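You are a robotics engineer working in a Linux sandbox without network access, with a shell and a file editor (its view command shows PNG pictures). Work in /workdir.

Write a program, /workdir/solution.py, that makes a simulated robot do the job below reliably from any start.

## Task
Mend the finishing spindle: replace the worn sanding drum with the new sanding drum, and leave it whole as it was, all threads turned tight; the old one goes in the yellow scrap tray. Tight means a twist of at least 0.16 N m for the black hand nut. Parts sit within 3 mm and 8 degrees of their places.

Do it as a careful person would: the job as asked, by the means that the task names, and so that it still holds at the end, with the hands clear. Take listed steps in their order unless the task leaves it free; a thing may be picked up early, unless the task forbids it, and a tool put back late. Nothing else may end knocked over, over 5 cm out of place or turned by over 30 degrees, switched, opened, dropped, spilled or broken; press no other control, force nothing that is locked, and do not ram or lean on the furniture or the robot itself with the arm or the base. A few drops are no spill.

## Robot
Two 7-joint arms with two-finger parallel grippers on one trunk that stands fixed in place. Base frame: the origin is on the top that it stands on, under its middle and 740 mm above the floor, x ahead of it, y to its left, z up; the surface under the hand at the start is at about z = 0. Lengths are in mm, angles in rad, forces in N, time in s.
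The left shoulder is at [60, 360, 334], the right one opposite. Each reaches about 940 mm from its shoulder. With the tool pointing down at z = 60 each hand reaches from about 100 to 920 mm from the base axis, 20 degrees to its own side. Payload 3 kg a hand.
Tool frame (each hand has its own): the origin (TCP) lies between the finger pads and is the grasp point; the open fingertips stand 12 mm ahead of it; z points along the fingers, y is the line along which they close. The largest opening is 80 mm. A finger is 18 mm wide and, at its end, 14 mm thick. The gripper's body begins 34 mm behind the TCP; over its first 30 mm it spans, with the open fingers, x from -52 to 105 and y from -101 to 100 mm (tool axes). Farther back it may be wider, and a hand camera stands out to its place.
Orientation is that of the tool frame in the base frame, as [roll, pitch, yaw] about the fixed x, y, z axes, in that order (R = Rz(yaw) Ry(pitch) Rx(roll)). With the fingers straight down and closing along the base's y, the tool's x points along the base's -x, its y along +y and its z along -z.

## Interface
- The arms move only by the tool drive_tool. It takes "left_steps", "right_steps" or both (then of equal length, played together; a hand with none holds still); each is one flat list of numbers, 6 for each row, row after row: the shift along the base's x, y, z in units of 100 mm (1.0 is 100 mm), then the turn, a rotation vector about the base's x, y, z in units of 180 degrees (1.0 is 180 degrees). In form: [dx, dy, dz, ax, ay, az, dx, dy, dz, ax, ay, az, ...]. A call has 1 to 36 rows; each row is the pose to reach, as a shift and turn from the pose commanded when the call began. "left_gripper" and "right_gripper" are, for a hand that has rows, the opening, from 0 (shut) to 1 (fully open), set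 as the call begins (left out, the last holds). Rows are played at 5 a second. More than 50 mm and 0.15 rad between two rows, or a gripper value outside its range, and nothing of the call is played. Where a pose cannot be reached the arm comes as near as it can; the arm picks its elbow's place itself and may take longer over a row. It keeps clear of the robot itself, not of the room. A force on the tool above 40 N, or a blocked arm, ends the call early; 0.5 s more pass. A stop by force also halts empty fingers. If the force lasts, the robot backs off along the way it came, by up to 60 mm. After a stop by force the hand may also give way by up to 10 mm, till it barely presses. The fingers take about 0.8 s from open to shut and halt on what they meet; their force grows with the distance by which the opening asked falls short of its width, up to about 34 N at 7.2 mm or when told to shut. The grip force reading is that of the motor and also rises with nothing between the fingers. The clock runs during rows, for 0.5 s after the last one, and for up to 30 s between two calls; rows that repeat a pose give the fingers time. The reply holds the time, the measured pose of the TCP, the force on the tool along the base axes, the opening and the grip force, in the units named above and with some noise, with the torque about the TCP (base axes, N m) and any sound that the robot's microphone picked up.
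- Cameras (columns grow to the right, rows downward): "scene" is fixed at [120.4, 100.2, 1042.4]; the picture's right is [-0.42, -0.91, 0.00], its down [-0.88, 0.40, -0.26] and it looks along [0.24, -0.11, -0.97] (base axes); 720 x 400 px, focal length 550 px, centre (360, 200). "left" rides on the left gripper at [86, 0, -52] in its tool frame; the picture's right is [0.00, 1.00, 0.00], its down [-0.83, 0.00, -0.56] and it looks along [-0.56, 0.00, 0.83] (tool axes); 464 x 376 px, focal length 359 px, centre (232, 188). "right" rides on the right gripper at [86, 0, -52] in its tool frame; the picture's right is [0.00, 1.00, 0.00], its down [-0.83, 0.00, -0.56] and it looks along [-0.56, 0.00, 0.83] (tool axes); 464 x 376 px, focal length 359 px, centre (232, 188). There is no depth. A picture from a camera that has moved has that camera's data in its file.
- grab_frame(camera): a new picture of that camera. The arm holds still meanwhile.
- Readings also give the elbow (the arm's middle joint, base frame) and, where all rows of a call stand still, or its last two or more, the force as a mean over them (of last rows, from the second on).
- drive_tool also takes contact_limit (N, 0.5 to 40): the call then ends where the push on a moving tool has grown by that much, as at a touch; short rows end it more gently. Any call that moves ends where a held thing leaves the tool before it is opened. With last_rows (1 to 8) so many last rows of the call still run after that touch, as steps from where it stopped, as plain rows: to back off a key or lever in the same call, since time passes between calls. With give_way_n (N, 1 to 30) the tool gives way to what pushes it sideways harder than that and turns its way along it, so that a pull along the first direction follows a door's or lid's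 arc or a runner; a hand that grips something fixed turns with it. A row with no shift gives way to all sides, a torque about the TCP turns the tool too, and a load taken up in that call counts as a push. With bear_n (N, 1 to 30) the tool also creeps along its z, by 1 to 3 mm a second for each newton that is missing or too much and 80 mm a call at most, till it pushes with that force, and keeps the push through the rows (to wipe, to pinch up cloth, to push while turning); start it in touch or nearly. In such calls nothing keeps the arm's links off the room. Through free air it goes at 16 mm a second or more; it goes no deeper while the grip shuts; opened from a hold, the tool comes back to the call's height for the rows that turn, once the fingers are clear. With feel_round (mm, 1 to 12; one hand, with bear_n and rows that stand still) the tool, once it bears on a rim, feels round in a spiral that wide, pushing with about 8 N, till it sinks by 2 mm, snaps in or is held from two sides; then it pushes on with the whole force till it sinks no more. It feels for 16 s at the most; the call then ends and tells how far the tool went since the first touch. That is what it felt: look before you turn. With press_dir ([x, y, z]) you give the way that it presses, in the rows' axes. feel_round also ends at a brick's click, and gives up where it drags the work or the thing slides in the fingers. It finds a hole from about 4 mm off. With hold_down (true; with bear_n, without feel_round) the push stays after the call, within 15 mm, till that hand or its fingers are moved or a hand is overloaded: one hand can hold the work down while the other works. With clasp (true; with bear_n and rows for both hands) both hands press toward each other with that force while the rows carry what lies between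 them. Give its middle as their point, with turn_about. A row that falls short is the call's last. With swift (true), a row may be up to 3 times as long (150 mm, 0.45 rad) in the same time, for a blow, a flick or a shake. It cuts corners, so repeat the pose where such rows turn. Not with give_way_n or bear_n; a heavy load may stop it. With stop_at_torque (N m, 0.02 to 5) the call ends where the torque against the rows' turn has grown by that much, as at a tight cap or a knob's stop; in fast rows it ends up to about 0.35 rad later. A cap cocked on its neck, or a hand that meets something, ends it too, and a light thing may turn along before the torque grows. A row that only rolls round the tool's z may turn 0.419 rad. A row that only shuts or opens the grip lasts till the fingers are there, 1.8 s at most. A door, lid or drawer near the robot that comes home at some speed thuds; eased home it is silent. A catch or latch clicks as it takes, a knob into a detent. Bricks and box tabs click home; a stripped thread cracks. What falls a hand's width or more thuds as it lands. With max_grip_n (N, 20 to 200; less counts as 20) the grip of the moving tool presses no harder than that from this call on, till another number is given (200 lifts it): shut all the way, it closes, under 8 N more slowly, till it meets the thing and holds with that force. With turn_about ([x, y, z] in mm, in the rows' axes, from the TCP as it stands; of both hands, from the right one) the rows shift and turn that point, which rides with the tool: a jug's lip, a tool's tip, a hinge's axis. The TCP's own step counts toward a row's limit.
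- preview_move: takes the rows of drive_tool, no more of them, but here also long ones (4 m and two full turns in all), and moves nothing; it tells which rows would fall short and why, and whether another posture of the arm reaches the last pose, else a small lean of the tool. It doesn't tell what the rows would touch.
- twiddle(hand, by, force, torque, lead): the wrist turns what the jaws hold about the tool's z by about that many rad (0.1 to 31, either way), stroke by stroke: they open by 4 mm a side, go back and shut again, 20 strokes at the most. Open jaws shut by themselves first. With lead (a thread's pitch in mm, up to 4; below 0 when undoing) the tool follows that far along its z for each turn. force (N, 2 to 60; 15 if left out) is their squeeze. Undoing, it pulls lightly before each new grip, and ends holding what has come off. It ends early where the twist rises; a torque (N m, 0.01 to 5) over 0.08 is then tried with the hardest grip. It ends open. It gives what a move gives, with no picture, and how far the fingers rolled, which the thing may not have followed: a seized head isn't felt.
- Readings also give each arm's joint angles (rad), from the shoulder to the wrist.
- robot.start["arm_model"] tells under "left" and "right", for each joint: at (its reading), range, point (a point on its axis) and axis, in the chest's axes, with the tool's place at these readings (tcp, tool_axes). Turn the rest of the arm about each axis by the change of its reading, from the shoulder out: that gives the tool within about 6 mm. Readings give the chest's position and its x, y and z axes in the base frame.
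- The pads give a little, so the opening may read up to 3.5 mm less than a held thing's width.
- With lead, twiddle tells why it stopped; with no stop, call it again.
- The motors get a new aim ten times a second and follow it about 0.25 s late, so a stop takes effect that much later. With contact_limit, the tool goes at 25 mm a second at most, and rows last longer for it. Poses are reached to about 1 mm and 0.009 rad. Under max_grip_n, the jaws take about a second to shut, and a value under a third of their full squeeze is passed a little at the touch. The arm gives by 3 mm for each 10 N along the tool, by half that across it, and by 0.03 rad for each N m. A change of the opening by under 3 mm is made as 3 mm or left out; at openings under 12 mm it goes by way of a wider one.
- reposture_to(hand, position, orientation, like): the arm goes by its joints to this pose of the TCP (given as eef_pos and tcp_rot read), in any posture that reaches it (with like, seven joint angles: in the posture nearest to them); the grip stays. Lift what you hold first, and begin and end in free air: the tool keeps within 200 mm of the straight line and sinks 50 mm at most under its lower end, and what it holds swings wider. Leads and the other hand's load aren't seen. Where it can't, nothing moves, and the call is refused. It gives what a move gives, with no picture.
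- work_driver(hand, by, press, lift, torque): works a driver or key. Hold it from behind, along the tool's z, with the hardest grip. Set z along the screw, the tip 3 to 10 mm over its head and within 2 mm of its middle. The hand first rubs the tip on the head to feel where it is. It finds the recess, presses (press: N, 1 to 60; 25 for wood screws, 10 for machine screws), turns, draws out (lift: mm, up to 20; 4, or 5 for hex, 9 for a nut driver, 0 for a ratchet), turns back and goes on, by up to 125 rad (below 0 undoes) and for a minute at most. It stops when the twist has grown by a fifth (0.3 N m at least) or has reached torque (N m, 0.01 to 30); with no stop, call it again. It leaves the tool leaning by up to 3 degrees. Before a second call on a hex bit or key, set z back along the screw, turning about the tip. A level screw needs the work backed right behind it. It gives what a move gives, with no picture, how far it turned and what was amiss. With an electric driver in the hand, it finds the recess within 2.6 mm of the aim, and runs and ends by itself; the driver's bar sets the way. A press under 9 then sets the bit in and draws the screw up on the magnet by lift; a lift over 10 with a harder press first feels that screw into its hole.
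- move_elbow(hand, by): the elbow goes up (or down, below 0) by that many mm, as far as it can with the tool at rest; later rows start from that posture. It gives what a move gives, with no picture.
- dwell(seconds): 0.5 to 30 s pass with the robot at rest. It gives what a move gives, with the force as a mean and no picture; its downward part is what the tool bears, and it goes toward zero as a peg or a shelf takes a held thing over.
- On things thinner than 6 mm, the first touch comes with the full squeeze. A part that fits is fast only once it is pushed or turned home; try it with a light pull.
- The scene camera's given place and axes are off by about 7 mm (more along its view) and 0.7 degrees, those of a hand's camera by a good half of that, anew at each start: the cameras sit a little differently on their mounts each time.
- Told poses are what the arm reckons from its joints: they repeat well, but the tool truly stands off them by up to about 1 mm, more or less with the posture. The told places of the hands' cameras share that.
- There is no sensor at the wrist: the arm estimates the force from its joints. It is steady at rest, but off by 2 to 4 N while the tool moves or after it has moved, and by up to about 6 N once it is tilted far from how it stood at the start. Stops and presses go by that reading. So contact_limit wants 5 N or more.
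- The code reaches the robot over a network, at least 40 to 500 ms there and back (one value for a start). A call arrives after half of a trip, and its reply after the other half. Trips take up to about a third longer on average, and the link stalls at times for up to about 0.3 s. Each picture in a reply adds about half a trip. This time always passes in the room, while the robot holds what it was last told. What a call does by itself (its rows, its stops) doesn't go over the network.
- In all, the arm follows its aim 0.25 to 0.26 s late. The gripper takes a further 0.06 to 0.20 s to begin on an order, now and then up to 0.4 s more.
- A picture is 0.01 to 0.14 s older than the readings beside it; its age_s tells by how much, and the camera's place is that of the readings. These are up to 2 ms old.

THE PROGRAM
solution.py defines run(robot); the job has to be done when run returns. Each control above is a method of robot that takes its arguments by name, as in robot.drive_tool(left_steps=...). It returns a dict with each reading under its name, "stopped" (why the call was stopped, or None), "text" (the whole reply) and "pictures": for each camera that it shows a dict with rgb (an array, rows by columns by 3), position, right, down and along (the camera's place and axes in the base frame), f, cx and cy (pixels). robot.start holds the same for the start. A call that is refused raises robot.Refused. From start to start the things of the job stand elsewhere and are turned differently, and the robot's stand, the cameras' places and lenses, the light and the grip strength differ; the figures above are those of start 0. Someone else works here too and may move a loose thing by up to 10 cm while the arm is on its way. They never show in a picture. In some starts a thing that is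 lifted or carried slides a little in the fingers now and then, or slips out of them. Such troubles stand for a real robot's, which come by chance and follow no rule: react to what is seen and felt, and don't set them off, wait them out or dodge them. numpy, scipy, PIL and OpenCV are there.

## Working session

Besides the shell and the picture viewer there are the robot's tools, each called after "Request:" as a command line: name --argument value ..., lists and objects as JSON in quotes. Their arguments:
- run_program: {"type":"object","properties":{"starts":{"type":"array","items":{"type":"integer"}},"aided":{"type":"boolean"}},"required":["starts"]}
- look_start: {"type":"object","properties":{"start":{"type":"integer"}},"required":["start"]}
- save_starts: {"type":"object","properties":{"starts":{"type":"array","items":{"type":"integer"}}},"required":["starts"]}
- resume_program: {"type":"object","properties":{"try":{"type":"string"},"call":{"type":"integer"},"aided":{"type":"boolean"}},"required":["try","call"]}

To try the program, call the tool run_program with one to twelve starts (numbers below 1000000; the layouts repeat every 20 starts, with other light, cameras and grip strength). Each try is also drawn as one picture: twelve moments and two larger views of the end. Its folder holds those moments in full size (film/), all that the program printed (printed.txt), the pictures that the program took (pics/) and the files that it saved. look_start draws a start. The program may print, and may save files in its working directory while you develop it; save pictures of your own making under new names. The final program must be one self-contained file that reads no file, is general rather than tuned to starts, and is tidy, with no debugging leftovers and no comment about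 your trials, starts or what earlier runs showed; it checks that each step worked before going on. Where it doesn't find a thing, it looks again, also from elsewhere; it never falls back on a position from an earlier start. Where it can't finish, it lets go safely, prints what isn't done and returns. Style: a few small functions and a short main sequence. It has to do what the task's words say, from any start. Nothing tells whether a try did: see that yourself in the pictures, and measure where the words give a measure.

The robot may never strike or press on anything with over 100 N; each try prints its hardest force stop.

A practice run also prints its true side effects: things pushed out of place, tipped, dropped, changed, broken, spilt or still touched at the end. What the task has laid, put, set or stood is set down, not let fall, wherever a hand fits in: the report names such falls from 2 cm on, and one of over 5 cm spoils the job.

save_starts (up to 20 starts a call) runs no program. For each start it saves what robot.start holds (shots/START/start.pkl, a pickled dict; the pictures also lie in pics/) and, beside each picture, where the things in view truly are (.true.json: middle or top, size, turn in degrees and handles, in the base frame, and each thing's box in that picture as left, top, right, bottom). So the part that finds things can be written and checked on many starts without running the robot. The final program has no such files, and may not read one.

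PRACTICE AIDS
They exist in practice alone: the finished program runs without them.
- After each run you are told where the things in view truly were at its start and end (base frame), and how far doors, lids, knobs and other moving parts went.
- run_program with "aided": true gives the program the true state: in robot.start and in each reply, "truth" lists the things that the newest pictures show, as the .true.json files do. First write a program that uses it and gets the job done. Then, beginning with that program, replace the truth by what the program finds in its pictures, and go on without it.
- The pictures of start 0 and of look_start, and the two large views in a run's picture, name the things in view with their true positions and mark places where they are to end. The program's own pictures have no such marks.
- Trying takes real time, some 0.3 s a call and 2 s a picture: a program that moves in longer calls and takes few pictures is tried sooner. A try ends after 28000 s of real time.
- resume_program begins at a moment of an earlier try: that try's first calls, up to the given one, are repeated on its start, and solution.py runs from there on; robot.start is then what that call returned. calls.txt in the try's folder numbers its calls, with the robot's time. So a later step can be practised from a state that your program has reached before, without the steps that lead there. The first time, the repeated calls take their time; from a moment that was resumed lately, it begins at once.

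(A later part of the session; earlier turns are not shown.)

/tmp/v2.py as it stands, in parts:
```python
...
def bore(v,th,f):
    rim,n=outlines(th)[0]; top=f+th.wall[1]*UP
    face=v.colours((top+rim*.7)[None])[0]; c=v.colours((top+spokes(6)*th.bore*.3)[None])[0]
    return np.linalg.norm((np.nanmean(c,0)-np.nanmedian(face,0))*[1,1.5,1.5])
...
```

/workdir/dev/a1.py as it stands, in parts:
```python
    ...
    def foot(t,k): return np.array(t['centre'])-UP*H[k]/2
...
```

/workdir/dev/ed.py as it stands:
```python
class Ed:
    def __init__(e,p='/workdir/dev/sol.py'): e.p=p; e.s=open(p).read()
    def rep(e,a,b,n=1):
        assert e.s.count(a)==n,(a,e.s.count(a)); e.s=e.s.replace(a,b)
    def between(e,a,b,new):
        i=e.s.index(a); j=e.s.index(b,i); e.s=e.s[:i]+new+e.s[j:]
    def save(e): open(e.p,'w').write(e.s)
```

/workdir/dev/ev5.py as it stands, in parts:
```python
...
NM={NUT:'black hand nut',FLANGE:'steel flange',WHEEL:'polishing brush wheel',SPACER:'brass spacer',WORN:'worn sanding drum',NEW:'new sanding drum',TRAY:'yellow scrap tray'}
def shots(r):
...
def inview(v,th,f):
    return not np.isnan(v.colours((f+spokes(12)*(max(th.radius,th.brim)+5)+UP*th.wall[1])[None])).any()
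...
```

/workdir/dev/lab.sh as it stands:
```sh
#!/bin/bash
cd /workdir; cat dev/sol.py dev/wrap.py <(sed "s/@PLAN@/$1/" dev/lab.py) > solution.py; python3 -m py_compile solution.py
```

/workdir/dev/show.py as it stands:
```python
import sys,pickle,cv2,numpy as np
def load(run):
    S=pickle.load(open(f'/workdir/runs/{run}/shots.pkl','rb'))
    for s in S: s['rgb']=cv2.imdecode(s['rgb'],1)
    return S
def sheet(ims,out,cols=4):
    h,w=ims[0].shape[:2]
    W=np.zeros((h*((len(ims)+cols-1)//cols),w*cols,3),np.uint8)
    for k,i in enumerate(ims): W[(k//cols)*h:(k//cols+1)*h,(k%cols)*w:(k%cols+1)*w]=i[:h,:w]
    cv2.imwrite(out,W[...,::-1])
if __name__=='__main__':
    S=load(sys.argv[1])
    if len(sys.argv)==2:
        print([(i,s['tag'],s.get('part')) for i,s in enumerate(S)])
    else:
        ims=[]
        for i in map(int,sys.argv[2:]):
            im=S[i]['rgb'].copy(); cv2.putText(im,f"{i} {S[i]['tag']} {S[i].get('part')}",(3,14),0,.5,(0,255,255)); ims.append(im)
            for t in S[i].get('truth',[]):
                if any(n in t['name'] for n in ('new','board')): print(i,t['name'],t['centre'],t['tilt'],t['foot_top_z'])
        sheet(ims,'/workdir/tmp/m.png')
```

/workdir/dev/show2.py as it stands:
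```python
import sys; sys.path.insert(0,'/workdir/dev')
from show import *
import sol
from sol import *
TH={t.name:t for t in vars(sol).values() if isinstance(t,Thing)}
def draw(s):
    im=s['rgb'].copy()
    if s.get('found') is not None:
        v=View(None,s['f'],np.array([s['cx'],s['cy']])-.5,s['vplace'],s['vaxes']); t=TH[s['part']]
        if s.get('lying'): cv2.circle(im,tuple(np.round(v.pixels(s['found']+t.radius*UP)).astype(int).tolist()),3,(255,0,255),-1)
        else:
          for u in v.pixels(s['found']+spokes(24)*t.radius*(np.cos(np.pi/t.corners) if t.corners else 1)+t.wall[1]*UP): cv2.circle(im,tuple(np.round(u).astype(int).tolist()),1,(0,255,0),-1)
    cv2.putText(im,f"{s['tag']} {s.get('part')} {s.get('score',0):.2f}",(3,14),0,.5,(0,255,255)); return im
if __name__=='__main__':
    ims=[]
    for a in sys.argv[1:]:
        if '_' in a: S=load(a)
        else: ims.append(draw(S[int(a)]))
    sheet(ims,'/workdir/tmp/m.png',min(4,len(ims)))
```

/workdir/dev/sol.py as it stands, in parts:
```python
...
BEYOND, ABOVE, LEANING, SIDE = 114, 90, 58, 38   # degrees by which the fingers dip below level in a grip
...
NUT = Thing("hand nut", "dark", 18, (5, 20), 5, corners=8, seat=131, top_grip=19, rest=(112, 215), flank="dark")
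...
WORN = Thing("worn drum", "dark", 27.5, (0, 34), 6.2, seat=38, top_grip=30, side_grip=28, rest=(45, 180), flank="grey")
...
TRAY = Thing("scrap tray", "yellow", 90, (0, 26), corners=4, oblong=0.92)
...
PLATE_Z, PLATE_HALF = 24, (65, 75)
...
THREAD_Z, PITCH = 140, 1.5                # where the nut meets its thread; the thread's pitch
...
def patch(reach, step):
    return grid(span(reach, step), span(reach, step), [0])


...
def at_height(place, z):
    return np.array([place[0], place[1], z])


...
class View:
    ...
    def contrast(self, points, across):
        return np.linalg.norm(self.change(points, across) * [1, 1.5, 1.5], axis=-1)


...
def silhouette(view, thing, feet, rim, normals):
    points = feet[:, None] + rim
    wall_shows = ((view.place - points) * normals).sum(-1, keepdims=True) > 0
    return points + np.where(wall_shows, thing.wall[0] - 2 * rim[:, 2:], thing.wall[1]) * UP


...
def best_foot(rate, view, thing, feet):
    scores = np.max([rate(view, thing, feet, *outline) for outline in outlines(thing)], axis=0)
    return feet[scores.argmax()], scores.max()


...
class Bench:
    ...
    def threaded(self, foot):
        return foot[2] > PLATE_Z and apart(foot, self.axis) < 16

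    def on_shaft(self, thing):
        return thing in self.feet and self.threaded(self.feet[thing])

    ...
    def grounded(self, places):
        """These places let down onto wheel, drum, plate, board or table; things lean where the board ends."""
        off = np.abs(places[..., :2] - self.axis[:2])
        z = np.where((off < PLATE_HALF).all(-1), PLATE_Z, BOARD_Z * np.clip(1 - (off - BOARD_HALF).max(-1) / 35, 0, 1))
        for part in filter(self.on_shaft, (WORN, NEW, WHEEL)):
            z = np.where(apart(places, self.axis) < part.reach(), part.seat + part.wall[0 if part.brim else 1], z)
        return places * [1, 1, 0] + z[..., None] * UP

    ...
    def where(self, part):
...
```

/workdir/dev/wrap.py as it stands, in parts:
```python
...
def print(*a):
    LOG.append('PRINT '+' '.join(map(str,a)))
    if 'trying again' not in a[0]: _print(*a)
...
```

```bash
cd /workdir && cp dev/sol.py dev/sol_v055.py && cat > /tmp/e.py <<'EOF'
import sys; sys.path.insert(0,'/workdir/dev')
from ed import Ed
e=Ed()
e.rep('''    """From 0 to 1 for each foot: face and brim have their colours and the silhouette stands out.
    Off the shaft the bore must show, too, and the face's colour must end at the silhouette."""
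''','''    """From 0 to 1 for each foot: face and brim have their colours, and silhouette and bore stand out.
    Deep on the shaft the bore is hidden. On board and table the face's colour must end at the silhouette."""
''')
e.rep('''    bore = np.tanh(4 * view.contrast(tops + 0.35 * rim[::4], 0.35 * rim[::4])).mean(1)
    return score * np.where(feet[:, 2] > PLATE_Z, 1, (0.4 + 0.6 * bore) * (1 - 0.6 * spill))
''','''    bore = np.percentile(np.tanh(4 * view.contrast(tops + 0.35 * rim[::4], 0.35 * rim[::4])), 30, axis=1)
    if thing.side_grip:
        bore[feet[:, 2] >= thing.seat] = 1
    return score * (0.4 + 0.6 * bore) * (1 - 0.6 * spill * (feet[:, 2] < PLATE_Z))
''')
e.rep('''            yield replace(self, colour=self.flank, radius=radius * 2 ** 0.5, wall=(radius, radius), bore=0, corners=4,
                          oblong=length / (2 * radius), top_grip=radius + 4, side_grip=radius + 5, rest=WORN.rest, lying=True,
                          dips=((LEANING, BEYOND), (ABOVE, ABOVE if self is NUT else SIDE), (SIDE, BEYOND)))
''','''            yield replace(self, colour=self.flank, radius=radius * 2 ** 0.5, wall=(radius, radius), bore=0, corners=4,
                          oblong=length / (2 * radius), top_grip=radius + 4, side_grip=radius + 5, rest=WORN.rest,
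                          dips=((LEANING, BEYOND), (ABOVE, ABOVE if self is NUT else SIDE), (SIDE, BEYOND)), lying=True)
''')
e.rep('''    threaded = part is NUT and PLATE_Z < foot[2] < THREAD_Z
    if threaded and "come off"''','''    screwed_on = part is NUT and bench.on_shaft(NUT) and foot[2] < THREAD_Z
    if screwed_on and "come off"''')
e.save()
EOF
python3 /tmp/e.py; awk 'length>120' dev/sol.py; cat dev/ev5.py; cat dev/lab.py; cat dev/wrap.py
```

```text
import sys,glob,pickle; sys.path.insert(0,'/workdir/dev')
import sol
from sol import *
from collections import defaultdict
np.set_printoptions(precision=2,suppress=True,linewidth=200)
NM={NUT:'black hand nut',FLANGE:'steel flange',WHEEL:'polishing brush wheel',SPACER:'brass spacer',WORN:'worn sanding drum',NEW:'new sanding drum',TRAY:'yellow scrap tray'}
def shots(r):
    S=pickle.load(open(r+'/shots.pkl','rb')); M={}; T={}
    for s in S: s['rgb']=cv2.imdecode(s['rgb'],1)
    for a in('left','right'):
        L=[s for s in S if s['arm']==a]; k=[s for s in L if 'vplace' in s]
        if not k: continue
        k=k[0]; M[a]=((k['vplace']-k['p'])@k['R'],k['vaxes']@k['R']); T[a]=np.median([board_colour(s['rgb']) for s in L[:3]],0)
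    known={}; known_l=[]
    for i,s in enumerate(S):
        a=s['arm']
        if a not in M: continue
        v=View(np.float32(log_colours(s['rgb'])-T[a]),s['f'],np.array([s['cx'],s['cy']])-.5,s['p']+s['R']@M[a][0],M[a][1]@s['R'].T)
        tips=s['p']+grid([9],[2.5-s['w']/2,s['w']/2-2.5],[10.5])@s['R'].T
        (u0,v0),(u1,v1)=v.pixels(tips).astype(int).clip(0); v.image[v0:,:u0]=v.image[v1:,u1:]=np.nan
        now={}
        for t in s['truth'] or []:
            for th,n in NM.items():
                if t['name']==n: now[th]=np.array(t['centre'])-UP*th.wall[1]/2
            if t['name']=='spindle stand': known['axis']=np.array(t['centre'])*[1,1,0]
        known.update(now)
        yield i,s,v,now,dict(known)
def inview(v,th,f):
    return not np.isnan(v.colours((f+spokes(12)*(max(th.radius,th.brim)+5)+UP*th.wall[1])[None])).any()
def evaluate(r,every=3):
    out=[]; n=0
    for i,s,v,now,known in shots(r):
        if s['p'][2]<350 or 'axis' not in known: continue
        n+=1
        if n%every: continue
        b=Bench(); b.axis=known['axis']; b.feet={k:f for k,f in known.items() if k!='axis'}; b.feet[TIP]=at_height(b.axis,141)
        for th in (NUT,FLANGE,WHEEL,SPACER,NEW):
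            feet=at_height(s['p'],12)+grid(span(240,4),span(280,4),[0]); feet=b.grounded(feet[feet[:,0]<b.axis[0]+158])
            feet=feet[b.room(feet,th,TRAY,STAND)>th.radius-10]
            if th in known: feet=feet[apart(feet,known[th])>th.radius+8]
            if th is NUT: feet=feet[::2]
            f,sc=best_foot(likeness,v,th,feet); out.append((th.name,'false',sc,r[-12:],i,f.round()))
            if th in now and now[th][2]<20 and inview(v,th,now[th]):
                out.append((th.name,'true',best_foot(likeness,v,th,now[th]+patch(4,4))[1],r[-12:],i,now[th].round()))
    return out
if __name__=='__main__':
    from multiprocessing import Pool
    R=sorted(sum((glob.glob('/workdir/runs/'+a) for a in sys.argv[1:]),[]))
    res=defaultdict(list)
    for o in Pool(2).map(evaluate,R):
        for x in o: res[x[:2]].append(x[2:])
    for k in sorted(res):
        L=sorted(res[k],key=lambda x:x[0],reverse=k[1]=='false')
        print(k,len(L),'med %.2f'%L[len(L)//2][0],[f"{x[0]:.2f} {x[1]}#{x[2]} {x[3][:2]}" for x in L[:4]])

# ================= development only: toss lab
import os
RNG=np.random.default_rng(int.from_bytes(os.urandom(4),'little'))
PLAN=@PLAN@
_bring=bring; TOSSED=set()
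def truth_of(part):
    for s in SHOTS[::-1][:8]:
        for t in s['truth'] or []:
            if t['name']==NAMES[part.name]: return t
def toss(hand,bench,part,kind):
    hand.grip(opening_for(part))
    if kind=='real':
        dip=SIDE if part.side_grip else ABOVE
        pick_up(hand,bench,part,dip); turn=hand.turn; a=at_height(bench.axis,CRUISE_Z); b=at_height(hand.place,CRUISE_Z)
        if RNG.random()<.35: a,b=b,a
        p=a+(b-a)*RNG.uniform(0,.7); hand.move(p,turn); hand.load=None
        hand.go(b,turn,**{hand.name+'_gripper':min(1,(hand.opening+10)/80)})
    elif kind=='flip':
        pick_up(hand,bench,part,ABOVE); hand.move(np.array([430,200,300]),pointing(-100,45)); hand.move(hand.place,pointing(-100,0))
        p=at_height(bench.axis+(RNG.uniform(-20,70),RNG.uniform(110,170),0),RNG.uniform(110,140)); hand.move(at_height(p,200),hand.turn); hand.move(p,pointing(-100,-5)); hand.grip(60); hand.rise()
        hand.move(np.array([430,200,300]),pointing(-100,45))
    else:
        pick_up(hand,bench,part,easiest_dip(hand,bench,part,bench.feet[part]))
        for _ in range(300):
            turn=pointing(RNG.uniform(-125,-50),12); p=bench.axis+(RNG.uniform(-130,70),RNG.uniform(0,250),0); p[2]=bench.grounded(p)[2]+(58 if part.radius>20 else 50)
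            if bench.room(p+gripper_points(76)@turn.T).min()>(4 if kind=='lay' else 8) and (kind=='lay' or p[1]>bench.axis[1]+150 and abs(p[0]-bench.axis[0]+10)<40) and bench.room(p[None]-30*UP,STAND)[0]>35 and apart(p-WRIST*turn[:,2],hand.shoulder)>280: break
        hand.move(np.array([400,min(p[1],260),260]),pointing(-100,45)); hand.move(hand.place,turn); hand.travel(p,turn); hand.load=None
        if kind=='roll': hand.go(p+RNG.choice([-1,1])*turn[:,1]*RNG.uniform(25,45)+25*UP,turn,step=RNG.uniform(10,22),left_gripper=min(1,(hand.opening+10)/80))
        else: hand.grip(min(80,hand.opening+14))
        hand.rise()
    LOG.append(f'PRINT [toss {kind} {part.name} at {p.round()}]')
def bring(hand,bench,part,goal):
    if PLAN.get('stop')==part.name: raise Failure('lab end')
    if part not in TOSSED and part.name in PLAN:
        TOSSED.add(part)
        for kind in PLAN[part.name].split():
            _bring(hand,bench,part,'rest') if bench.where(part)!='rest' else None
            try: toss(hand,bench,part,kind)
            except Setback as e: LOG.append(f'PRINT [toss failed {e}]')
            n=len(LOG)
            try:
                recover(hand,bench,part); t=truth_of(part); LOG.append(f"PRINT [landed {t and (t['centre'],t['tilt'])} found {bench.feet[part].round()} tipped {bench.tipped[part]}]")
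                _bring(hand,bench,part,'rest')
            except Failure as e:
                t=truth_of(part); LOG.append(f"PRINT [FAILED {e} {t and (t['centre'],t['tilt'])}]"); raise
            t=truth_of(part); LOG.append(f"PRINT [back {t and (t['centre'],t['tilt'])} calls {len(LOG)-n}]")
    if goal!=bench.where(part): _bring(hand,bench,part,goal)


# ================= development wrapper
import pickle, traceback
_run, _locate, _fit, _print = run, locate, fit_mount, print
LOG, SHOTS = [], []
NAMES={'hand nut':'black hand nut','flange':'steel flange','brush wheel':'polishing brush wheel','spacer':'brass spacer','worn drum':'worn sanding drum','new drum':'new sanding drum','scrap tray':'yellow scrap tray',"shaft's tip":'spindle stand','spindle stand':'spindle stand'}
np.set_printoptions(precision=1,suppress=True,linewidth=200)
def print(*a):
    LOG.append('PRINT '+' '.join(map(str,a)))
    if 'trying again' not in a[0]: _print(*a)
def locate(view,thing,feet):
    f,sc=_locate(view,thing,feet); s=SHOTS[-1]
    t=[t for t in s['truth'] or [] if t['name']==NAMES[thing.name]]
    e=None if f is None or not t else f[:2]-t[0]['centre'][:2]
    s.update(tag='near' if len(feet)<400 else 'search',part=thing.name,lying=thing.lying,found=f,score=sc,vplace=view.place,vaxes=view.axes,mid=feet.mean(0))
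    LOG.append(f"  SEE #{len(SHOTS)-1} {s['tag']} {thing.name}{' LYING' if thing.lying else ' CAPS' if thing.radius==11 else ''} like {sc:.2f} at {f} err {e} true {(t[0]['centre'],t[0]['tilt']) if t else None}")
    return f,sc
_review,_best=review,best_foot
INREV=[0]
def review(*a):
    INREV[0]=1
    try: _review(*a)
    finally: INREV[0]=0
def best_foot(rate,view,thing,feet):
    r=_best(rate,view,thing,feet)
    if INREV[0] and len(feet)==81: LOG.append(f"  REV #{len(SHOTS)-1} {thing.name} {r[1]:.2f}")
    return r
def fit_mount(view,opening):
    m=_fit(view,opening); LOG.append(f"  CAL {None if m is None else view.axes@(m[0]-view.place)}"); return m
class Spy:
    def __init__(s,r): s.r=r; s.start=r.start; s.Refused=r.Refused; s.last={'left':r.start,'right':r.start}; s.n=0
    def __getattr__(s,name):
        def call(**kw):
            if HOOK: HOOK(s,name,kw)
            r=getattr(s.r,name)(**kw); s.n+=1
            h=kw.get('hand') or kw.get('camera') or ('left' if 'left_steps' in kw else 'right')
            if name=='grab_frame':
                l=s.last[h]; c=dict(r['pictures'][h]); c.update(tag='cal',part=None,arm=h,p=np.array(l[h+'_eef_pos']),R=Rotation.from_euler('xyz',l[h+'_tcp_rot']).as_matrix(),w=l[h+'_grip_width'],truth=r.get('truth'),call=s.n)
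                c['rgb']=cv2.imencode('.png',c['rgb'])[1]; SHOTS.append(c)
            else:
                s.last[h]=r
                ex=[l for l in r['text'].split('\n') if not l.startswith(('left_','right_','chest','time','left joints','right joints')) and 'changed by as much' not in l]
                LOG.append(f"{s.n} t={r['time']} {h} {name[:5]} p={r[h+'_eef_pos']} w={r[h+'_grip_width']} gf={r[h+'_grip_force']} F={r[h+'_wrist_force']} q={np.array(r[h+'_joint angles'])} el={np.array(r[h+'_elbow']).round().astype(int)} {'lim' if 'contact_limit' in kw else ''} {str(ex)[:260] if ex else ''}")
            return r
        return call
HOOK=None
def run(robot):
    try: _run(Spy(robot))
    except Exception: _print(traceback.format_exc()[-900:])
    finally:
        open('log.txt','w').write('\n'.join(LOG)+'\n'); pickle.dump(SHOTS,open('shots.pkl','wb'))
```

```bash
cd /workdir && ls runs | tail -40; cat > dev/ev12.py <<'EOF'
import sys,os; sys.path.insert(0,'/workdir/dev')
from ev5 import *
def ev(r):
    out=[]
    if not os.path.exists(r+'/shots.pkl'): return out
    for i,s,v,now,known in shots(r):
        if 'axis' not in known: continue
        b=Bench(); b.axis=known['axis']
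        for t in s['truth'] or []:
            th=[k for k,n in NM.items() if n==t['name'] and k is not TRAY]
            if not th or t['tilt']>10: continue
            th=th[0]
            near=s['p'][2]<350
            if near and s.get('part')!=th.name: continue
            if near and s.get('tag')!='near': continue
            f=now[th]; on=b.threaded(f)
            if on and not near: continue
            if not near and not inview(v,th,f): continue
            f=at_height(f,th.seat) if on else b.grounded(f)
            sc=best_foot(likeness,v,th,f+patch(4,2)+(.7,.7,0))[1]
            out.append((th.name,'near' if near else 'far','shaft' if on else 'loose',sc,r[-12:],i,(f-b.axis).round()))
    return out
if __name__=='__main__':
    from multiprocessing import Pool
    R=sorted(sum((glob.glob('/workdir/runs/'+a) for a in sys.argv[1:]),[]))
    res=defaultdict(list)
    for o in Pool(2).map(ev,R,1):
        for x in o: res[x[:3]].append(x[3:])
    for k in sorted(res):
        L=sorted(res[k],key=lambda x:x[0]); A=np.array([x[0] for x in L])
        print(k,len(L),np.percentile(A,[50,10,2,0]),[f"{x[0]:.2f} {x[1]}#{x[2]} {x[3]}" for x in L[:2]])
EOF
time python3 dev/ev12.py '04[4-7]*' '05*'
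```

```text
048_start1000
048_start1001
048_start1002
048_start1003
048_start1004
048_start1005
048_start1006
048_start1007
048_start1008
048_start1009
049_start1006
049_start1007
049_start1008
050_start0
051_start400
051_start404
051_start408
051_start415
052_start403
052_start405
052_start406
052_start412
052_start417
052_start419
053_start420
053_start423
053_start425
053_start428
053_start432
053_start437
054_start420
054_start428
054_start432
054_start437
055_start441
055_start444
055_start448
055_start452
055_start455
055_start457
('brush wheel', 'far', 'loose') 390 [1.   1.   0.94 0.71] ['0.71 052_start406#96 [-117.  121.   12.]', '0.74 052_start403#96 [-118.   71.   12.]']
('brush wheel', 'near', 'loose') 58 [1. 1. 1. 1.] ['1.00 051_start408#17 [-118.  -20.   12.]', '1.00 047_start311#17 [-118.   21.   12.]']
('brush wheel', 'near', 'shaft') 54 [0.9  0.87 0.87 0.87] ['0.87 051_start400#97 [ 0.  0. 86.]', '0.87 047_start318#46 [ 0.  1. 86.]']
('flange', 'far', 'loose') 789 [0.96 0.93 0.92 0.89] ['0.89 044_start217#27 [112. 134.  12.]', '0.89 044_start217#30 [112. 134.  12.]']
('flange', 'near', 'loose') 79 [0.98 0.97 0.97 0.77] ['0.77 052_start412#147 [128. 184.  12.]', '0.96 055_start452#56 [99. 89. 12.]']
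('flange', 'near', 'shaft') 56 [0.94 0.88 0.84 0.83] ['0.83 055_start444#29 [  0.   0. 122.]', '0.84 055_start444#172 [  1.   0. 122.]']
('hand nut', 'far', 'loose') 868 [1.   0.99 0.83 0.31] ['0.31 054_start420#59 [30. 60. 24.]', '0.38 055_start441#19 [18. 34. 24.]']
('hand nut', 'near', 'loose') 223 [1.   0.99 0.91 0.83] ['0.83 054_start428#17 [55. 99. 12.]', '0.89 055_start448#170 [124. 230.  12.]']
('hand nut', 'near', 'shaft') 51 [0.99 0.98 0.97 0.97] ['0.97 052_start405#7 [  0.   0. 131.]', '0.97 053_start423#7 [  0.   0. 131.]']
('new drum', 'far', 'loose') 546 [1.   0.93 0.59 0.5 ] ['0.50 052_start406#89 [21. 83. 12.]', '0.51 052_start406#99 [21. 83. 12.]']
('new drum', 'near', 'loose') 121 [1.   1.   0.48 0.11] ['0.11 051_start408#57 [ 49. 244.  12.]', '0.47 052_start406#79 [21. 83. 12.]']
('new drum', 'near', 'shaft') 34 [0.73 0.68 0.66 0.66] ['0.66 047_start312#44 [ 0.  0. 38.]', '0.66 047_start318#40 [ 0.  0. 38.]']
('spacer', 'far', 'loose') 563 [1.   0.55 0.15 0.  ] ['0.00 052_start412#26 [ 45. 105.  12.]', '0.00 052_start412#40 [ 45. 105.  12.]']
('spacer', 'near', 'loose') 108 [1.   0.99 0.78 0.49] ['0.49 052_start403#20 [ 46. 105.  12.]', '0.71 044_start217#34 [ 53. 161.  12.]']
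('spacer', 'near', 'shaft') 56 [0.89 0.71 0.71 0.61] ['0.61 052_start403#19 [ 0.  0. 72.]', '0.71 047_start318#44 [ 1.  0. 72.]']
('worn drum', 'far', 'loose') 172 [0.99 0.73 0.63 0.53] ['0.53 055_start444#91 [23. 87. 12.]', '0.54 055_start444#94 [23. 87. 12.]']
('worn drum', 'near', 'loose') 133 [1.   0.99 0.95 0.66] ['0.66 047_start311#23 [  5. 212.  12.]', '0.94 051_start400#49 [17. 59. 24.]']
('worn drum', 'near', 'shaft') 25 [0.7  0.67 0.65 0.65] ['0.65 047_start318#25 [ 0.  0. 38.]', '0.66 055_start444#82 [ 0.  0. 38.]']
real	0m14.208s
user	0m23.824s
sys	0m3.015s
```

```bash
cd /workdir && mkdir -p /tmp/old && cp dev/sol_v055.py /tmp/old/sol.py && sed 's#/workdir/dev#/tmp/old#' dev/ev5.py > /tmp/old/ev5.py && sed 's#/workdir/dev#/tmp/old#' dev/ev12.py > /tmp/old/ev12.py && python3 /tmp/old/ev12.py '04[4-7]*' '05*' | cut -c1-200
```

```text
('brush wheel', 'far', 'loose') 390 [1.   1.   0.94 0.71] ['0.71 052_start406#96 [-117.  121.   12.]', '0.74 052_start403#96 [-118.   71.   12.]']
('brush wheel', 'near', 'loose') 58 [1. 1. 1. 1.] ['1.00 051_start408#108 [-118.  -20.   12.]', '1.00 051_start408#17 [-118.  -20.   12.]']
('brush wheel', 'near', 'shaft') 54 [0.9  0.87 0.87 0.87] ['0.87 051_start400#97 [ 0.  0. 86.]', '0.87 047_start314#45 [ 0.  0. 86.]']
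('flange', 'far', 'loose') 789 [0.96 0.93 0.92 0.89] ['0.89 044_start217#27 [112. 134.  12.]', '0.89 044_start217#30 [112. 134.  12.]']
('flange', 'near', 'loose') 79 [0.98 0.97 0.97 0.76] ['0.76 052_start412#147 [128. 184.  12.]', '0.96 055_start452#56 [99. 89. 12.]']
('flange', 'near', 'shaft') 56 [1. 1. 1. 1.] ['1.00 047_start316#16 [  0.   0. 122.]', '1.00 047_start316#13 [  0.   0. 122.]']
('hand nut', 'far', 'loose') 868 [1.   0.99 0.48 0.15] ['0.15 055_start441#19 [18. 34. 24.]', '0.16 055_start441#16 [18. 34. 24.]']
('hand nut', 'near', 'loose') 223 [1.   0.99 0.9  0.75] ['0.75 051_start408#122 [37. 73. 24.]', '0.83 054_start428#17 [55. 99. 12.]']
('hand nut', 'near', 'shaft') 51 [0.99 0.98 0.97 0.97] ['0.97 052_start405#7 [  0.   0. 131.]', '0.97 053_start423#7 [  0.   0. 131.]']
('new drum', 'far', 'loose') 546 [1.   0.82 0.58 0.5 ] ['0.50 052_start406#89 [21. 83. 12.]', '0.51 052_start406#99 [21. 83. 12.]']
('new drum', 'near', 'loose') 121 [1.   1.   0.48 0.18] ['0.18 051_start408#57 [ 49. 244.  12.]', '0.47 052_start406#79 [21. 83. 12.]']
('new drum', 'near', 'shaft') 34 [0.73 0.68 0.66 0.66] ['0.66 047_start312#44 [ 0.  0. 38.]', '0.66 047_start318#40 [ 0.  0. 38.]']
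('spacer', 'far', 'loose') 563 [1.   0.54 0.2  0.  ] ['0.00 052_start412#26 [ 45. 105.  12.]', '0.00 052_start412#40 [ 45. 105.  12.]']
('spacer', 'near', 'loose') 108 [1.   0.99 0.78 0.48] ['0.48 052_start403#20 [ 46. 105.  12.]', '0.71 044_start217#34 [ 53. 161.  12.]']
('spacer', 'near', 'shaft') 56 [0.89 0.71 0.71 0.61] ['0.61 052_start403#19 [ 0.  0. 72.]', '0.71 047_start318#44 [ 1.  0. 72.]']
('worn drum', 'far', 'loose') 172 [0.99 0.55 0.53 0.51] ['0.51 052_start417#36 [18. 66. 24.]', '0.52 052_start405#43 [17. 64. 24.]']
('worn drum', 'near', 'loose') 133 [1.   0.99 0.78 0.61] ['0.61 047_start311#23 [  5. 212.  12.]', '0.76 052_start417#42 [18. 66. 24.]']
('worn drum', 'near', 'shaft') 25 [0.7  0.67 0.65 0.65] ['0.65 047_start318#25 [ 0.  0. 38.]', '0.66 055_start444#82 [ 0.  0. 38.]']
```

```bash
cd /workdir && python3 dev/show2.py 052_start412 26 40 && cp tmp/m.png tmp/m1.png && python3 dev/show2.py 052_start403 19 20 && cp tmp/m.png tmp/m2.png
```

```text
(no output)
```

View /workdir/tmp/m1.png

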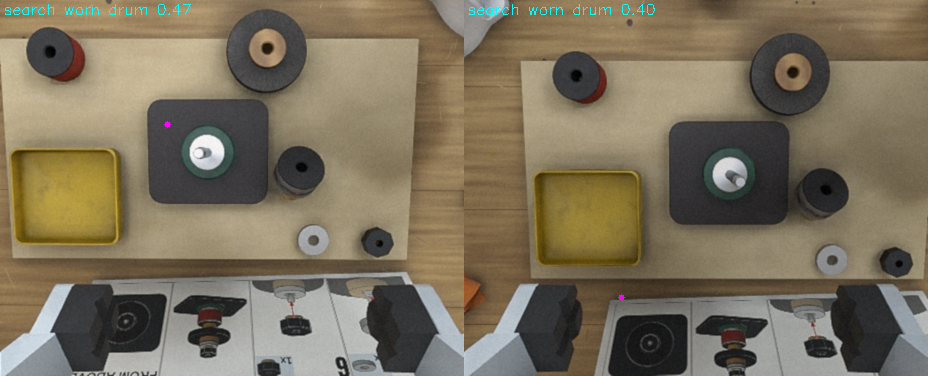

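View /workdir/tmp/m2.png

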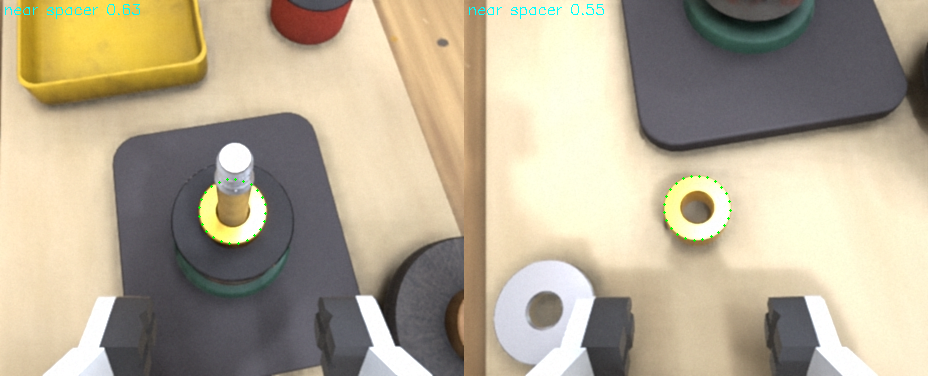

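```bash
cd /workdir && dev/lab.sh "{'hand nut':'real real real','flange':'real real','brush wheel':'real real','spacer':'real real real','worn drum':'real real real','new drum':'real real'}" && cat dev/pr2.py dev/pr.sh dev/tail.sh dev/sum.sh
```

```text
import sys,glob,re
for r in sorted(glob.glob(f'/workdir/runs/{sys.argv[1]}_*')):
    print('==',r[14:]); cur=''
    for l in open(r+'/log.txt'):
        if not l.startswith('PRINT'): continue
        l=l[6:].strip().replace('.0','').replace('; trying again','')
        if l.startswith('[toss'): cur=re.sub(r' at .*','',l[6:])
        elif l.startswith('[landed'): cur+=' '+re.sub(r' found.*tipped','',l[8:-1]); n=0
        elif l.startswith('[back'):
            calls=int(l.split()[-1][:-1]); tilt=re.search(r', (\d+)\)',l); tilt=tilt and int(tilt[1])
            if calls>60 or n or tilt not in (0,180) or (tilt==180 and 'nut' in cur) or not re.search(r', (0|180)\) False',cur): print('  ',cur,'->',tilt,calls)
            cur=''
        elif cur: cur+=' |'+l.split(':')[-1][:70]; n=1
        else: print('  ',l[:100])
    if cur: print('  !!',cur[:600])
#!/bin/bash
for r in /workdir/runs/$1_*; do echo == ${r##*/}; grep PRINT $r/log.txt | cut -c7-130 | grep -v "^\[back\|^\[toss [rl]\|^Stopped" | sed 's/; trying again//; s/\.0//g' | uniq -c | head -${2:-40}; done
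#!/bin/bash
f=/workdir/runs/$1/log.txt; n=$(grep -n "${4:-landed}" $f | tail -1 | cut -d: -f1); sed -n $n,\$p $f | grep -v "repos\|3[78][0-9]\.[0-9]\] w=\|REV" | sed -E 's/ q=.*el=\[[^]]*\]//; s/t=[0-9.]+ (left|right) drive//; s/stopped in row.*(touch|limit|held).*/STOP \1/; s/ +/ /g' | cut -c1-130 | sed -n ${2:-1},${3:-40}p
#!/bin/bash
for r in "$@"; do echo == $r; grep -E "leant|short|PRINT|thud|crack|click|stopped in row [0-9]+ \(\w+ hand\): the (force|held)|blocked" $r/log.txt | sed -E 's/ w=.* el=/ el=/; s/; the commanded pose.*//' | cut -c1-${W:-210} | head -${N:-24}; done
```

Request:
run_program --starts '[460,464,468,472,475,477]' --aided true

```text
start 460: the program ran to its end; ended at 2991 s after 1301 calls; force stops 0; side effects: spindle flange was dropped, not set down; spindle drum was dropped, not set down; spindle spacer was dropped, not set down; spindle worn was dropped, not set down; spindle brush was dropped, not set down; picture: runs/056_start460/film.png
truly, at the start (base frame, mm): new sanding drum middle [296.0, -122.0, 29.0], turned -14.0 degrees; polishing brush wheel middle [370.0, 60.0, 104.0], turned -90.0 degrees; steel flange middle [370.0, 60.0, 126.0], turned -90.0 degrees; black hand nut middle [370.0, 60.0, 141.0], turned -90.0 degrees; worn sanding drum middle [370.0, 60.0, 55.0], turned -90.0 degrees; yellow scrap tray middle [425.0, -115.0, 25.0], turned -90.0 degrees; spindle leaflet middle [630.0, 60.0, 133.0], turned -90.0 degrees; orange buffing cloth middle [486.0, -369.0, 15.0], its own corners [[435.0, -349.0, 1.0], [372.0, -402.0, 12.0], [586.0, -337.0, 1.0], [544.0, -268.0, 1.0]], 30% lying open; spindle stand middle [370.0, 60.0, 77.0], turned -90.0 degrees; spindle board middle [370.0, 60.0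, 6.0], turned -90.0 degrees
truly, at the end (base frame, mm): new sanding drum middle [370.0, 60.0, 55.0], turned -136.0 degrees; polishing brush wheel middle [370.0, 59.0, 104.0], turned -23.0 degrees; steel flange middle [370.0, 60.0, 126.0], turned 22.0 degrees; black hand nut middle [370.0, 60.0, 141.0], turned -83.0 degrees; worn sanding drum middle [427.0, -116.0, 33.0], turned 170.0 degrees; scrap tray top [425.0, -111.0, 16.0], turned -90.0 degrees; orange buffing cloth middle [486.0, -369.0, 15.0], its own corners [[435.0, -349.0, 1.0], [372.0, -402.0, 12.0], [586.0, -337.0, 1.0], [544.0, -268.0, 1.0]], 30% lying open
The new drum is fitted, the nut is tight and the worn drum is in the scrap tray.

start 464: the program ran to its end; ended at 2204 s after 1097 calls; force stops 0; side effects: spindle spacer was dropped, not set down; spindle brush was dropped, not set down; spindle worn was dropped, not set down; spindle flange was dropped, not set down; spindle drum was dropped, not set down; picture: runs/056_start464/film.png
truly, at the start (base frame, mm): new sanding drum middle [205.0, -120.0, 29.0], turned 142.0 degrees; polishing brush wheel middle [270.0, 10.0, 104.0], turned -90.0 degrees; steel flange middle [270.0, 10.0, 126.0], turned -90.0 degrees; black hand nut middle [270.0, 10.0, 141.0], turned -90.0 degrees; scrap tray top [325.0, -165.0, 16.0], turned -90.0 degrees; spindle leaflet middle [539.0, -6.0, 133.0], turned -90.0 degrees; orange buffing cloth middle [386.0, -419.0, 15.0], its own corners [[335.0, -399.0, 1.0], [272.0, -452.0, 12.0], [486.0, -387.0, 1.0], [444.0, -318.0, 1.0]], 30% lying open; yellow scrap tray middle [325.0, -165.0, 25.0], turned -90.0 degrees; spindle stand middle [270.0, 10.0, 77.0], turned -90.0 degrees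; blue work t-shirt middle [382.0, 493.0, 44.0], its own corners (two of the hem, then the upper outer ends) [[288.0, 485.0, 4.0], [393.0, 512.0, 2.0], [301.0, 364.0, 12.0], [313.0, 552.0, 1.0]], the middle of its top edge [492.0, 461.0, 4.0], 12% lying open; spindle board middle [270.0, 10.0, 6.0], turned -90.0 degrees
truly, at the end (base frame, mm): polishing brush wheel middle [271.0, 8.0, 104.0], turned -81.0 degrees; steel flange middle [272.0, 8.0, 126.0], turned 5.0 degrees; black hand nut middle [271.0, 8.0, 141.0], turned 55.0 degrees; worn sanding drum middle [326.0, -167.0, 33.0], turned -49.0 degrees; scrap tray top [325.0, -165.0, 16.0], turned -90.0 degrees; blue work t-shirt middle [382.0, 493.0, 44.0], its own corners (two of the hem, then the upper outer ends) [[288.0, 485.0, 4.0], [393.0, 512.0, 2.0], [301.0, 364.0, 12.0], [313.0, 552.0, 1.0]], the middle of its top edge [492.0, 461.0, 4.0], 12% lying open; orange buffing cloth middle [386.0, -419.0, 15.0], its own corners [[335.0, -399.0, 1.0], [272.0, -452.0, 12.0], [486.0, -387.0, 1.0], [444.0, -318.0, 1.0]], 30% lying open
The new drum is fitted, the nut is tight and the worn drum is in the scrap tray.

start 468: the program ran to its end; ended at 877 s after 355 calls; force stops 0; side effects: none; picture: runs/056_start468/film.png
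truly, at the start (base frame, mm): new sanding drum middle [301.0, 10.0, 29.0], turned 50.0 degrees; brass spacer middle [370.0, 160.0, 79.0], turned -90.0 degrees; polishing brush wheel middle [370.0, 160.0, 104.0], turned -90.0 degrees; steel flange middle [370.0, 160.0, 126.0], turned -90.0 degrees; black hand nut middle [370.0, 160.0, 141.0], turned -90.0 degrees; worn sanding drum middle [370.0, 160.0, 55.0], turned -90.0 degrees; blue work t-shirt middle [482.0, 643.0, 44.0], its own corners (two of the hem, then the upper outer ends) [[388.0, 635.0, 4.0], [493.0, 661.0, 2.0], [401.0, 514.0, 12.0], [413.0, 702.0, 1.0]], the middle of its top edge [592.0, 611.0, 4.0], 12% lying open; spindle leaflet middle [628.0, 220.0, 133.0], turned -91.0 degrees; yellow scrap tray middle [425.0, -15.0, 25.0], turned -90.0 degrees; spindle stand middle [370.0, 160.0, 77.0], turned -90.0 degrees
truly, at the end (base frame, mm): new sanding drum middle [301.0, 10.0, 29.0], turned 50.0 degrees; brass spacer middle [370.0, 160.0, 79.0], turned -90.0 degrees; polishing brush wheel middle [370.0, 160.0, 104.0], turned -89.0 degrees; steel flange middle [330.0, 220.0, 42.0], turned 177.0 degrees; black hand nut middle [481.0, 375.0, 22.0], turned 148.0 degrees; worn sanding drum middle [370.0, 160.0, 55.0], turned -90.0 degrees; blue work t-shirt middle [482.0, 643.0, 44.0], its own corners (two of the hem, then the upper outer ends) [[388.0, 635.0, 4.0], [493.0, 661.0, 2.0], [401.0, 514.0, 12.0], [413.0, 702.0, 1.0]], the middle of its top edge [592.0, 611.0, 4.0], 12% lying open; orange buffing cloth middle [486.0, -269.0, 15.0], its own corners [[435.0, -249.0, 1.0], [372.0, -302.0, 12.0], [586.0, -237.0, 1.0], [544.0, -168.0, 1.0]], 30% lying open
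Stopped: the flange is nowhere to be seen. Not done: flange to the rest, brush wheel to the rest, spacer to the rest, worn drum to the tray, new drum to the spindle, spacer to the spindle, brush wheel to the spindle, flange to the spindle, hand nut to the spindle

start 472: the program ran to its end; ended at 1478 s after 740 calls; force stops 0; side effects: pressed on shelf with the arm or base; picture: runs/056_start472/film.png
truly, at the start (base frame, mm): new sanding drum middle [155.0, -170.0, 29.0], turned 162.0 degrees; polishing brush wheel middle [270.0, 10.0, 104.0], turned -90.0 degrees; steel flange middle [270.0, 10.0, 126.0], turned -90.0 degrees; black hand nut middle [270.0, 10.0, 141.0], turned -90.0 degrees; scrap tray top [325.0, -165.0, 16.0], turned -90.0 degrees; spindle leaflet middle [532.0, 66.0, 133.0], turned -88.0 degrees; orange buffing cloth middle [386.0, -419.0, 15.0], its own corners [[335.0, -399.0, 1.0], [272.0, -452.0, 12.0], [486.0, -387.0, 1.0], [444.0, -318.0, 1.0]], 30% lying open; yellow scrap tray middle [325.0, -165.0, 25.0], turned -90.0 degrees; spindle stand middle [270.0, 10.0, 77.0], turned -90.0 degrees; spindle board middle [270.0, 10.0, 6.0], turned -90.0 degrees; blue work t-shirt middle [382.0, 493.0, 44.0], its own corners (two of the hem, then the upper outer ends) [[288.0, 485.0, 4.0], [392.0, 512.0, 2.0], [301.0, 364.0, 12.0], [313.0, 552.0, 1.0]], the middle of its top edge [492.0, 461.0, 4.0], 12% lying open
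truly, at the end (base frame, mm): new sanding drum middle [155.0, -170.0, 29.0], turned 162.0 degrees; brass spacer middle [270.0, 10.0, 79.0], turned -90.0 degrees; polishing brush wheel middle [152.0, 81.0, 30.0], turned 157.0 degrees; steel flange middle [382.0, 144.0, 16.0], turned -159.0 degrees; black hand nut middle [382.0, 224.0, 22.0], turned 160.0 degrees; worn sanding drum middle [270.0, 10.0, 55.0], turned -90.0 degrees; scrap tray top [325.0, -165.0, 16.0], turned -90.0 degrees; blue work t-shirt middle [382.0, 493.0, 44.0], its own corners (two of the hem, then the upper outer ends) [[288.0, 485.0, 4.0], [392.0, 512.0, 2.0], [301.0, 364.0, 12.0], [313.0, 552.0, 1.0]], the middle of its top edge [492.0, 461.0, 4.0], 12% lying open; orange buffing cloth middle [386.0, -419.0, 15.0], its own corners [[335.0, -399.0, 1.0], [272.0, -452.0, 12.0], [486.0, -387.0, 1.0], [444.0, -318.0, 1.0]], 30% lying open; yellow scrap tray middle [325.0, -165.0, 25.0], turned -90.0 degrees
Stopped: the right hand met something. Not done: spacer to the rest, worn drum to the tray, new drum to the spindle, spacer to the spindle, brush wheel to the spindle, flange to the spindle, hand nut to the spindle

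start 475: the program ran to its end; ended at 2206 s after 1041 calls; force stops 0; side effects: spindle worn was dropped, not set down; spindle spacer was dropped, not set down; spindle flange was dropped, not set down; spindle brush was dropped, not set down; spindle drum was dropped, not set down; picture: runs/056_start475/film.png
truly, at the start (base frame, mm): new sanding drum middle [183.0, -25.0, 29.0], turned 53.0 degrees; polishing brush wheel middle [320.0, 160.0, 104.0], turned -90.0 degrees; steel flange middle [320.0, 160.0, 126.0], turned -90.0 degrees; black hand nut middle [320.0, 160.0, 141.0], turned -90.0 degrees; worn sanding drum middle [320.0, 160.0, 55.0], turned -90.0 degrees; scrap tray top [375.0, -15.0, 16.0], turned -90.0 degrees; yellow scrap tray middle [375.0, -15.0, 25.0], turned -90.0 degrees; spindle leaflet middle [584.0, 169.0, 133.0], turned -92.0 degrees; orange buffing cloth middle [436.0, -269.0, 15.0], its own corners [[385.0, -249.0, 1.0], [322.0, -302.0, 12.0], [536.0, -237.0, 1.0], [494.0, -168.0, 1.0]], 30% lying open; spindle stand middle [320.0, 160.0, 77.0], turned -90.0 degrees; spindle board middle [320.0, 160.0, 6.0], turned -90.0 degrees; blue work t-shirt middle [432.0, 643.0, 44.0], its own corners (two of the hem, then the upper outer ends) [[338.0, 635.0, 4.0], [443.0, 661.0, 2.0], [351.0, 514.0, 12.0], [363.0, 702.0, 1.0]], the middle of its top edge [542.0, 611.0, 4.0], 12% lying open
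truly, at the end (base frame, mm): new sanding drum middle [320.0, 160.0, 55.0], turned 112.0 degrees; polishing brush wheel middle [320.0, 161.0, 104.0], turned -23.0 degrees; steel flange middle [320.0, 160.0, 126.0], turned 2.0 degrees; black hand nut middle [320.0, 160.0, 141.0], turned 40.0 degrees; worn sanding drum middle [377.0, -16.0, 33.0], turned -156.0 degrees; scrap tray top [375.0, -15.0, 16.0], turned -90.0 degrees; orange buffing cloth middle [436.0, -269.0, 15.0], its own corners [[385.0, -249.0, 1.0], [322.0, -302.0, 12.0], [536.0, -237.0, 1.0], [494.0, -168.0, 1.0]], 30% lying open
The new drum is fitted, the nut is tight and the worn drum is in the scrap tray.

start 477: the program ran to its end; ended at 1765 s after 916 calls; force stops 0; side effects: spindle worn was dropped, not set down; spindle flange was dropped, not set down; spindle spacer was dropped, not set down; spindle brush was dropped, not set down; picture: runs/056_start477/film.png
truly, at the start (base frame, mm): new sanding drum middle [184.0, -216.0, 29.0], turned -35.0 degrees; polishing brush wheel middle [320.0, -40.0, 104.0], turned -90.0 degrees; steel flange middle [320.0, -40.0, 126.0], turned -90.0 degrees; black hand nut middle [320.0, -40.0, 141.0], turned -90.0 degrees; scrap tray top [375.0, -215.0, 16.0], turned -90.0 degrees; spindle leaflet middle [578.0, -45.0, 133.0], turned -89.0 degrees; orange buffing cloth middle [436.0, -469.0, 15.0], its own corners [[385.0, -449.0, 1.0], [322.0, -502.0, 12.0], [536.0, -437.0, 1.0], [494.0, -368.0, 1.0]], 30% lying open; yellow scrap tray middle [375.0, -215.0, 25.0], turned -90.0 degrees; spindle stand middle [320.0, -40.0, 77.0], turned -90.0 degrees; spindle board middle [320.0, -40.0, 6.0], turned -90.0 degrees
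truly, at the end (base frame, mm): new sanding drum middle [266.0, -232.0, 29.0], turned -38.0 degrees; brass spacer middle [367.0, 66.0, 19.0], turned 32.0 degrees; polishing brush wheel middle [199.0, 81.0, 30.0], turned -89.0 degrees; steel flange middle [433.0, 95.0, 16.0], turned -114.0 degrees; black hand nut middle [432.0, 175.0, 22.0], turned -11.0 degrees; worn sanding drum middle [377.0, -216.0, 33.0], turned -104.0 degrees; scrap tray top [375.0, -215.0, 16.0], turned -90.0 degrees; blue work t-shirt middle [432.0, 443.0, 44.0], its own corners (two of the hem, then the upper outer ends) [[338.0, 435.0, 4.0], [442.0, 462.0, 2.0], [351.0, 314.0, 12.0], [363.0, 502.0, 1.0]], the middle of its top edge [542.0, 411.0, 4.0], 12% lying open; orange buffing cloth middle [436.0, -469.0, 15.0], its own corners [[385.0, -449.0, 1.0], [322.0, -502.0, 12.0], [536.0, -437.0, 1.0], [494.0, -368.0, 1.0]], 30% lying open
Stopped: the left hand cannot reach [ 260. -150.  380.]. Not done: new drum to the spindle, spacer to the spindle, brush wheel to the spindle, flange to the spindle, hand nut to the spindle
```

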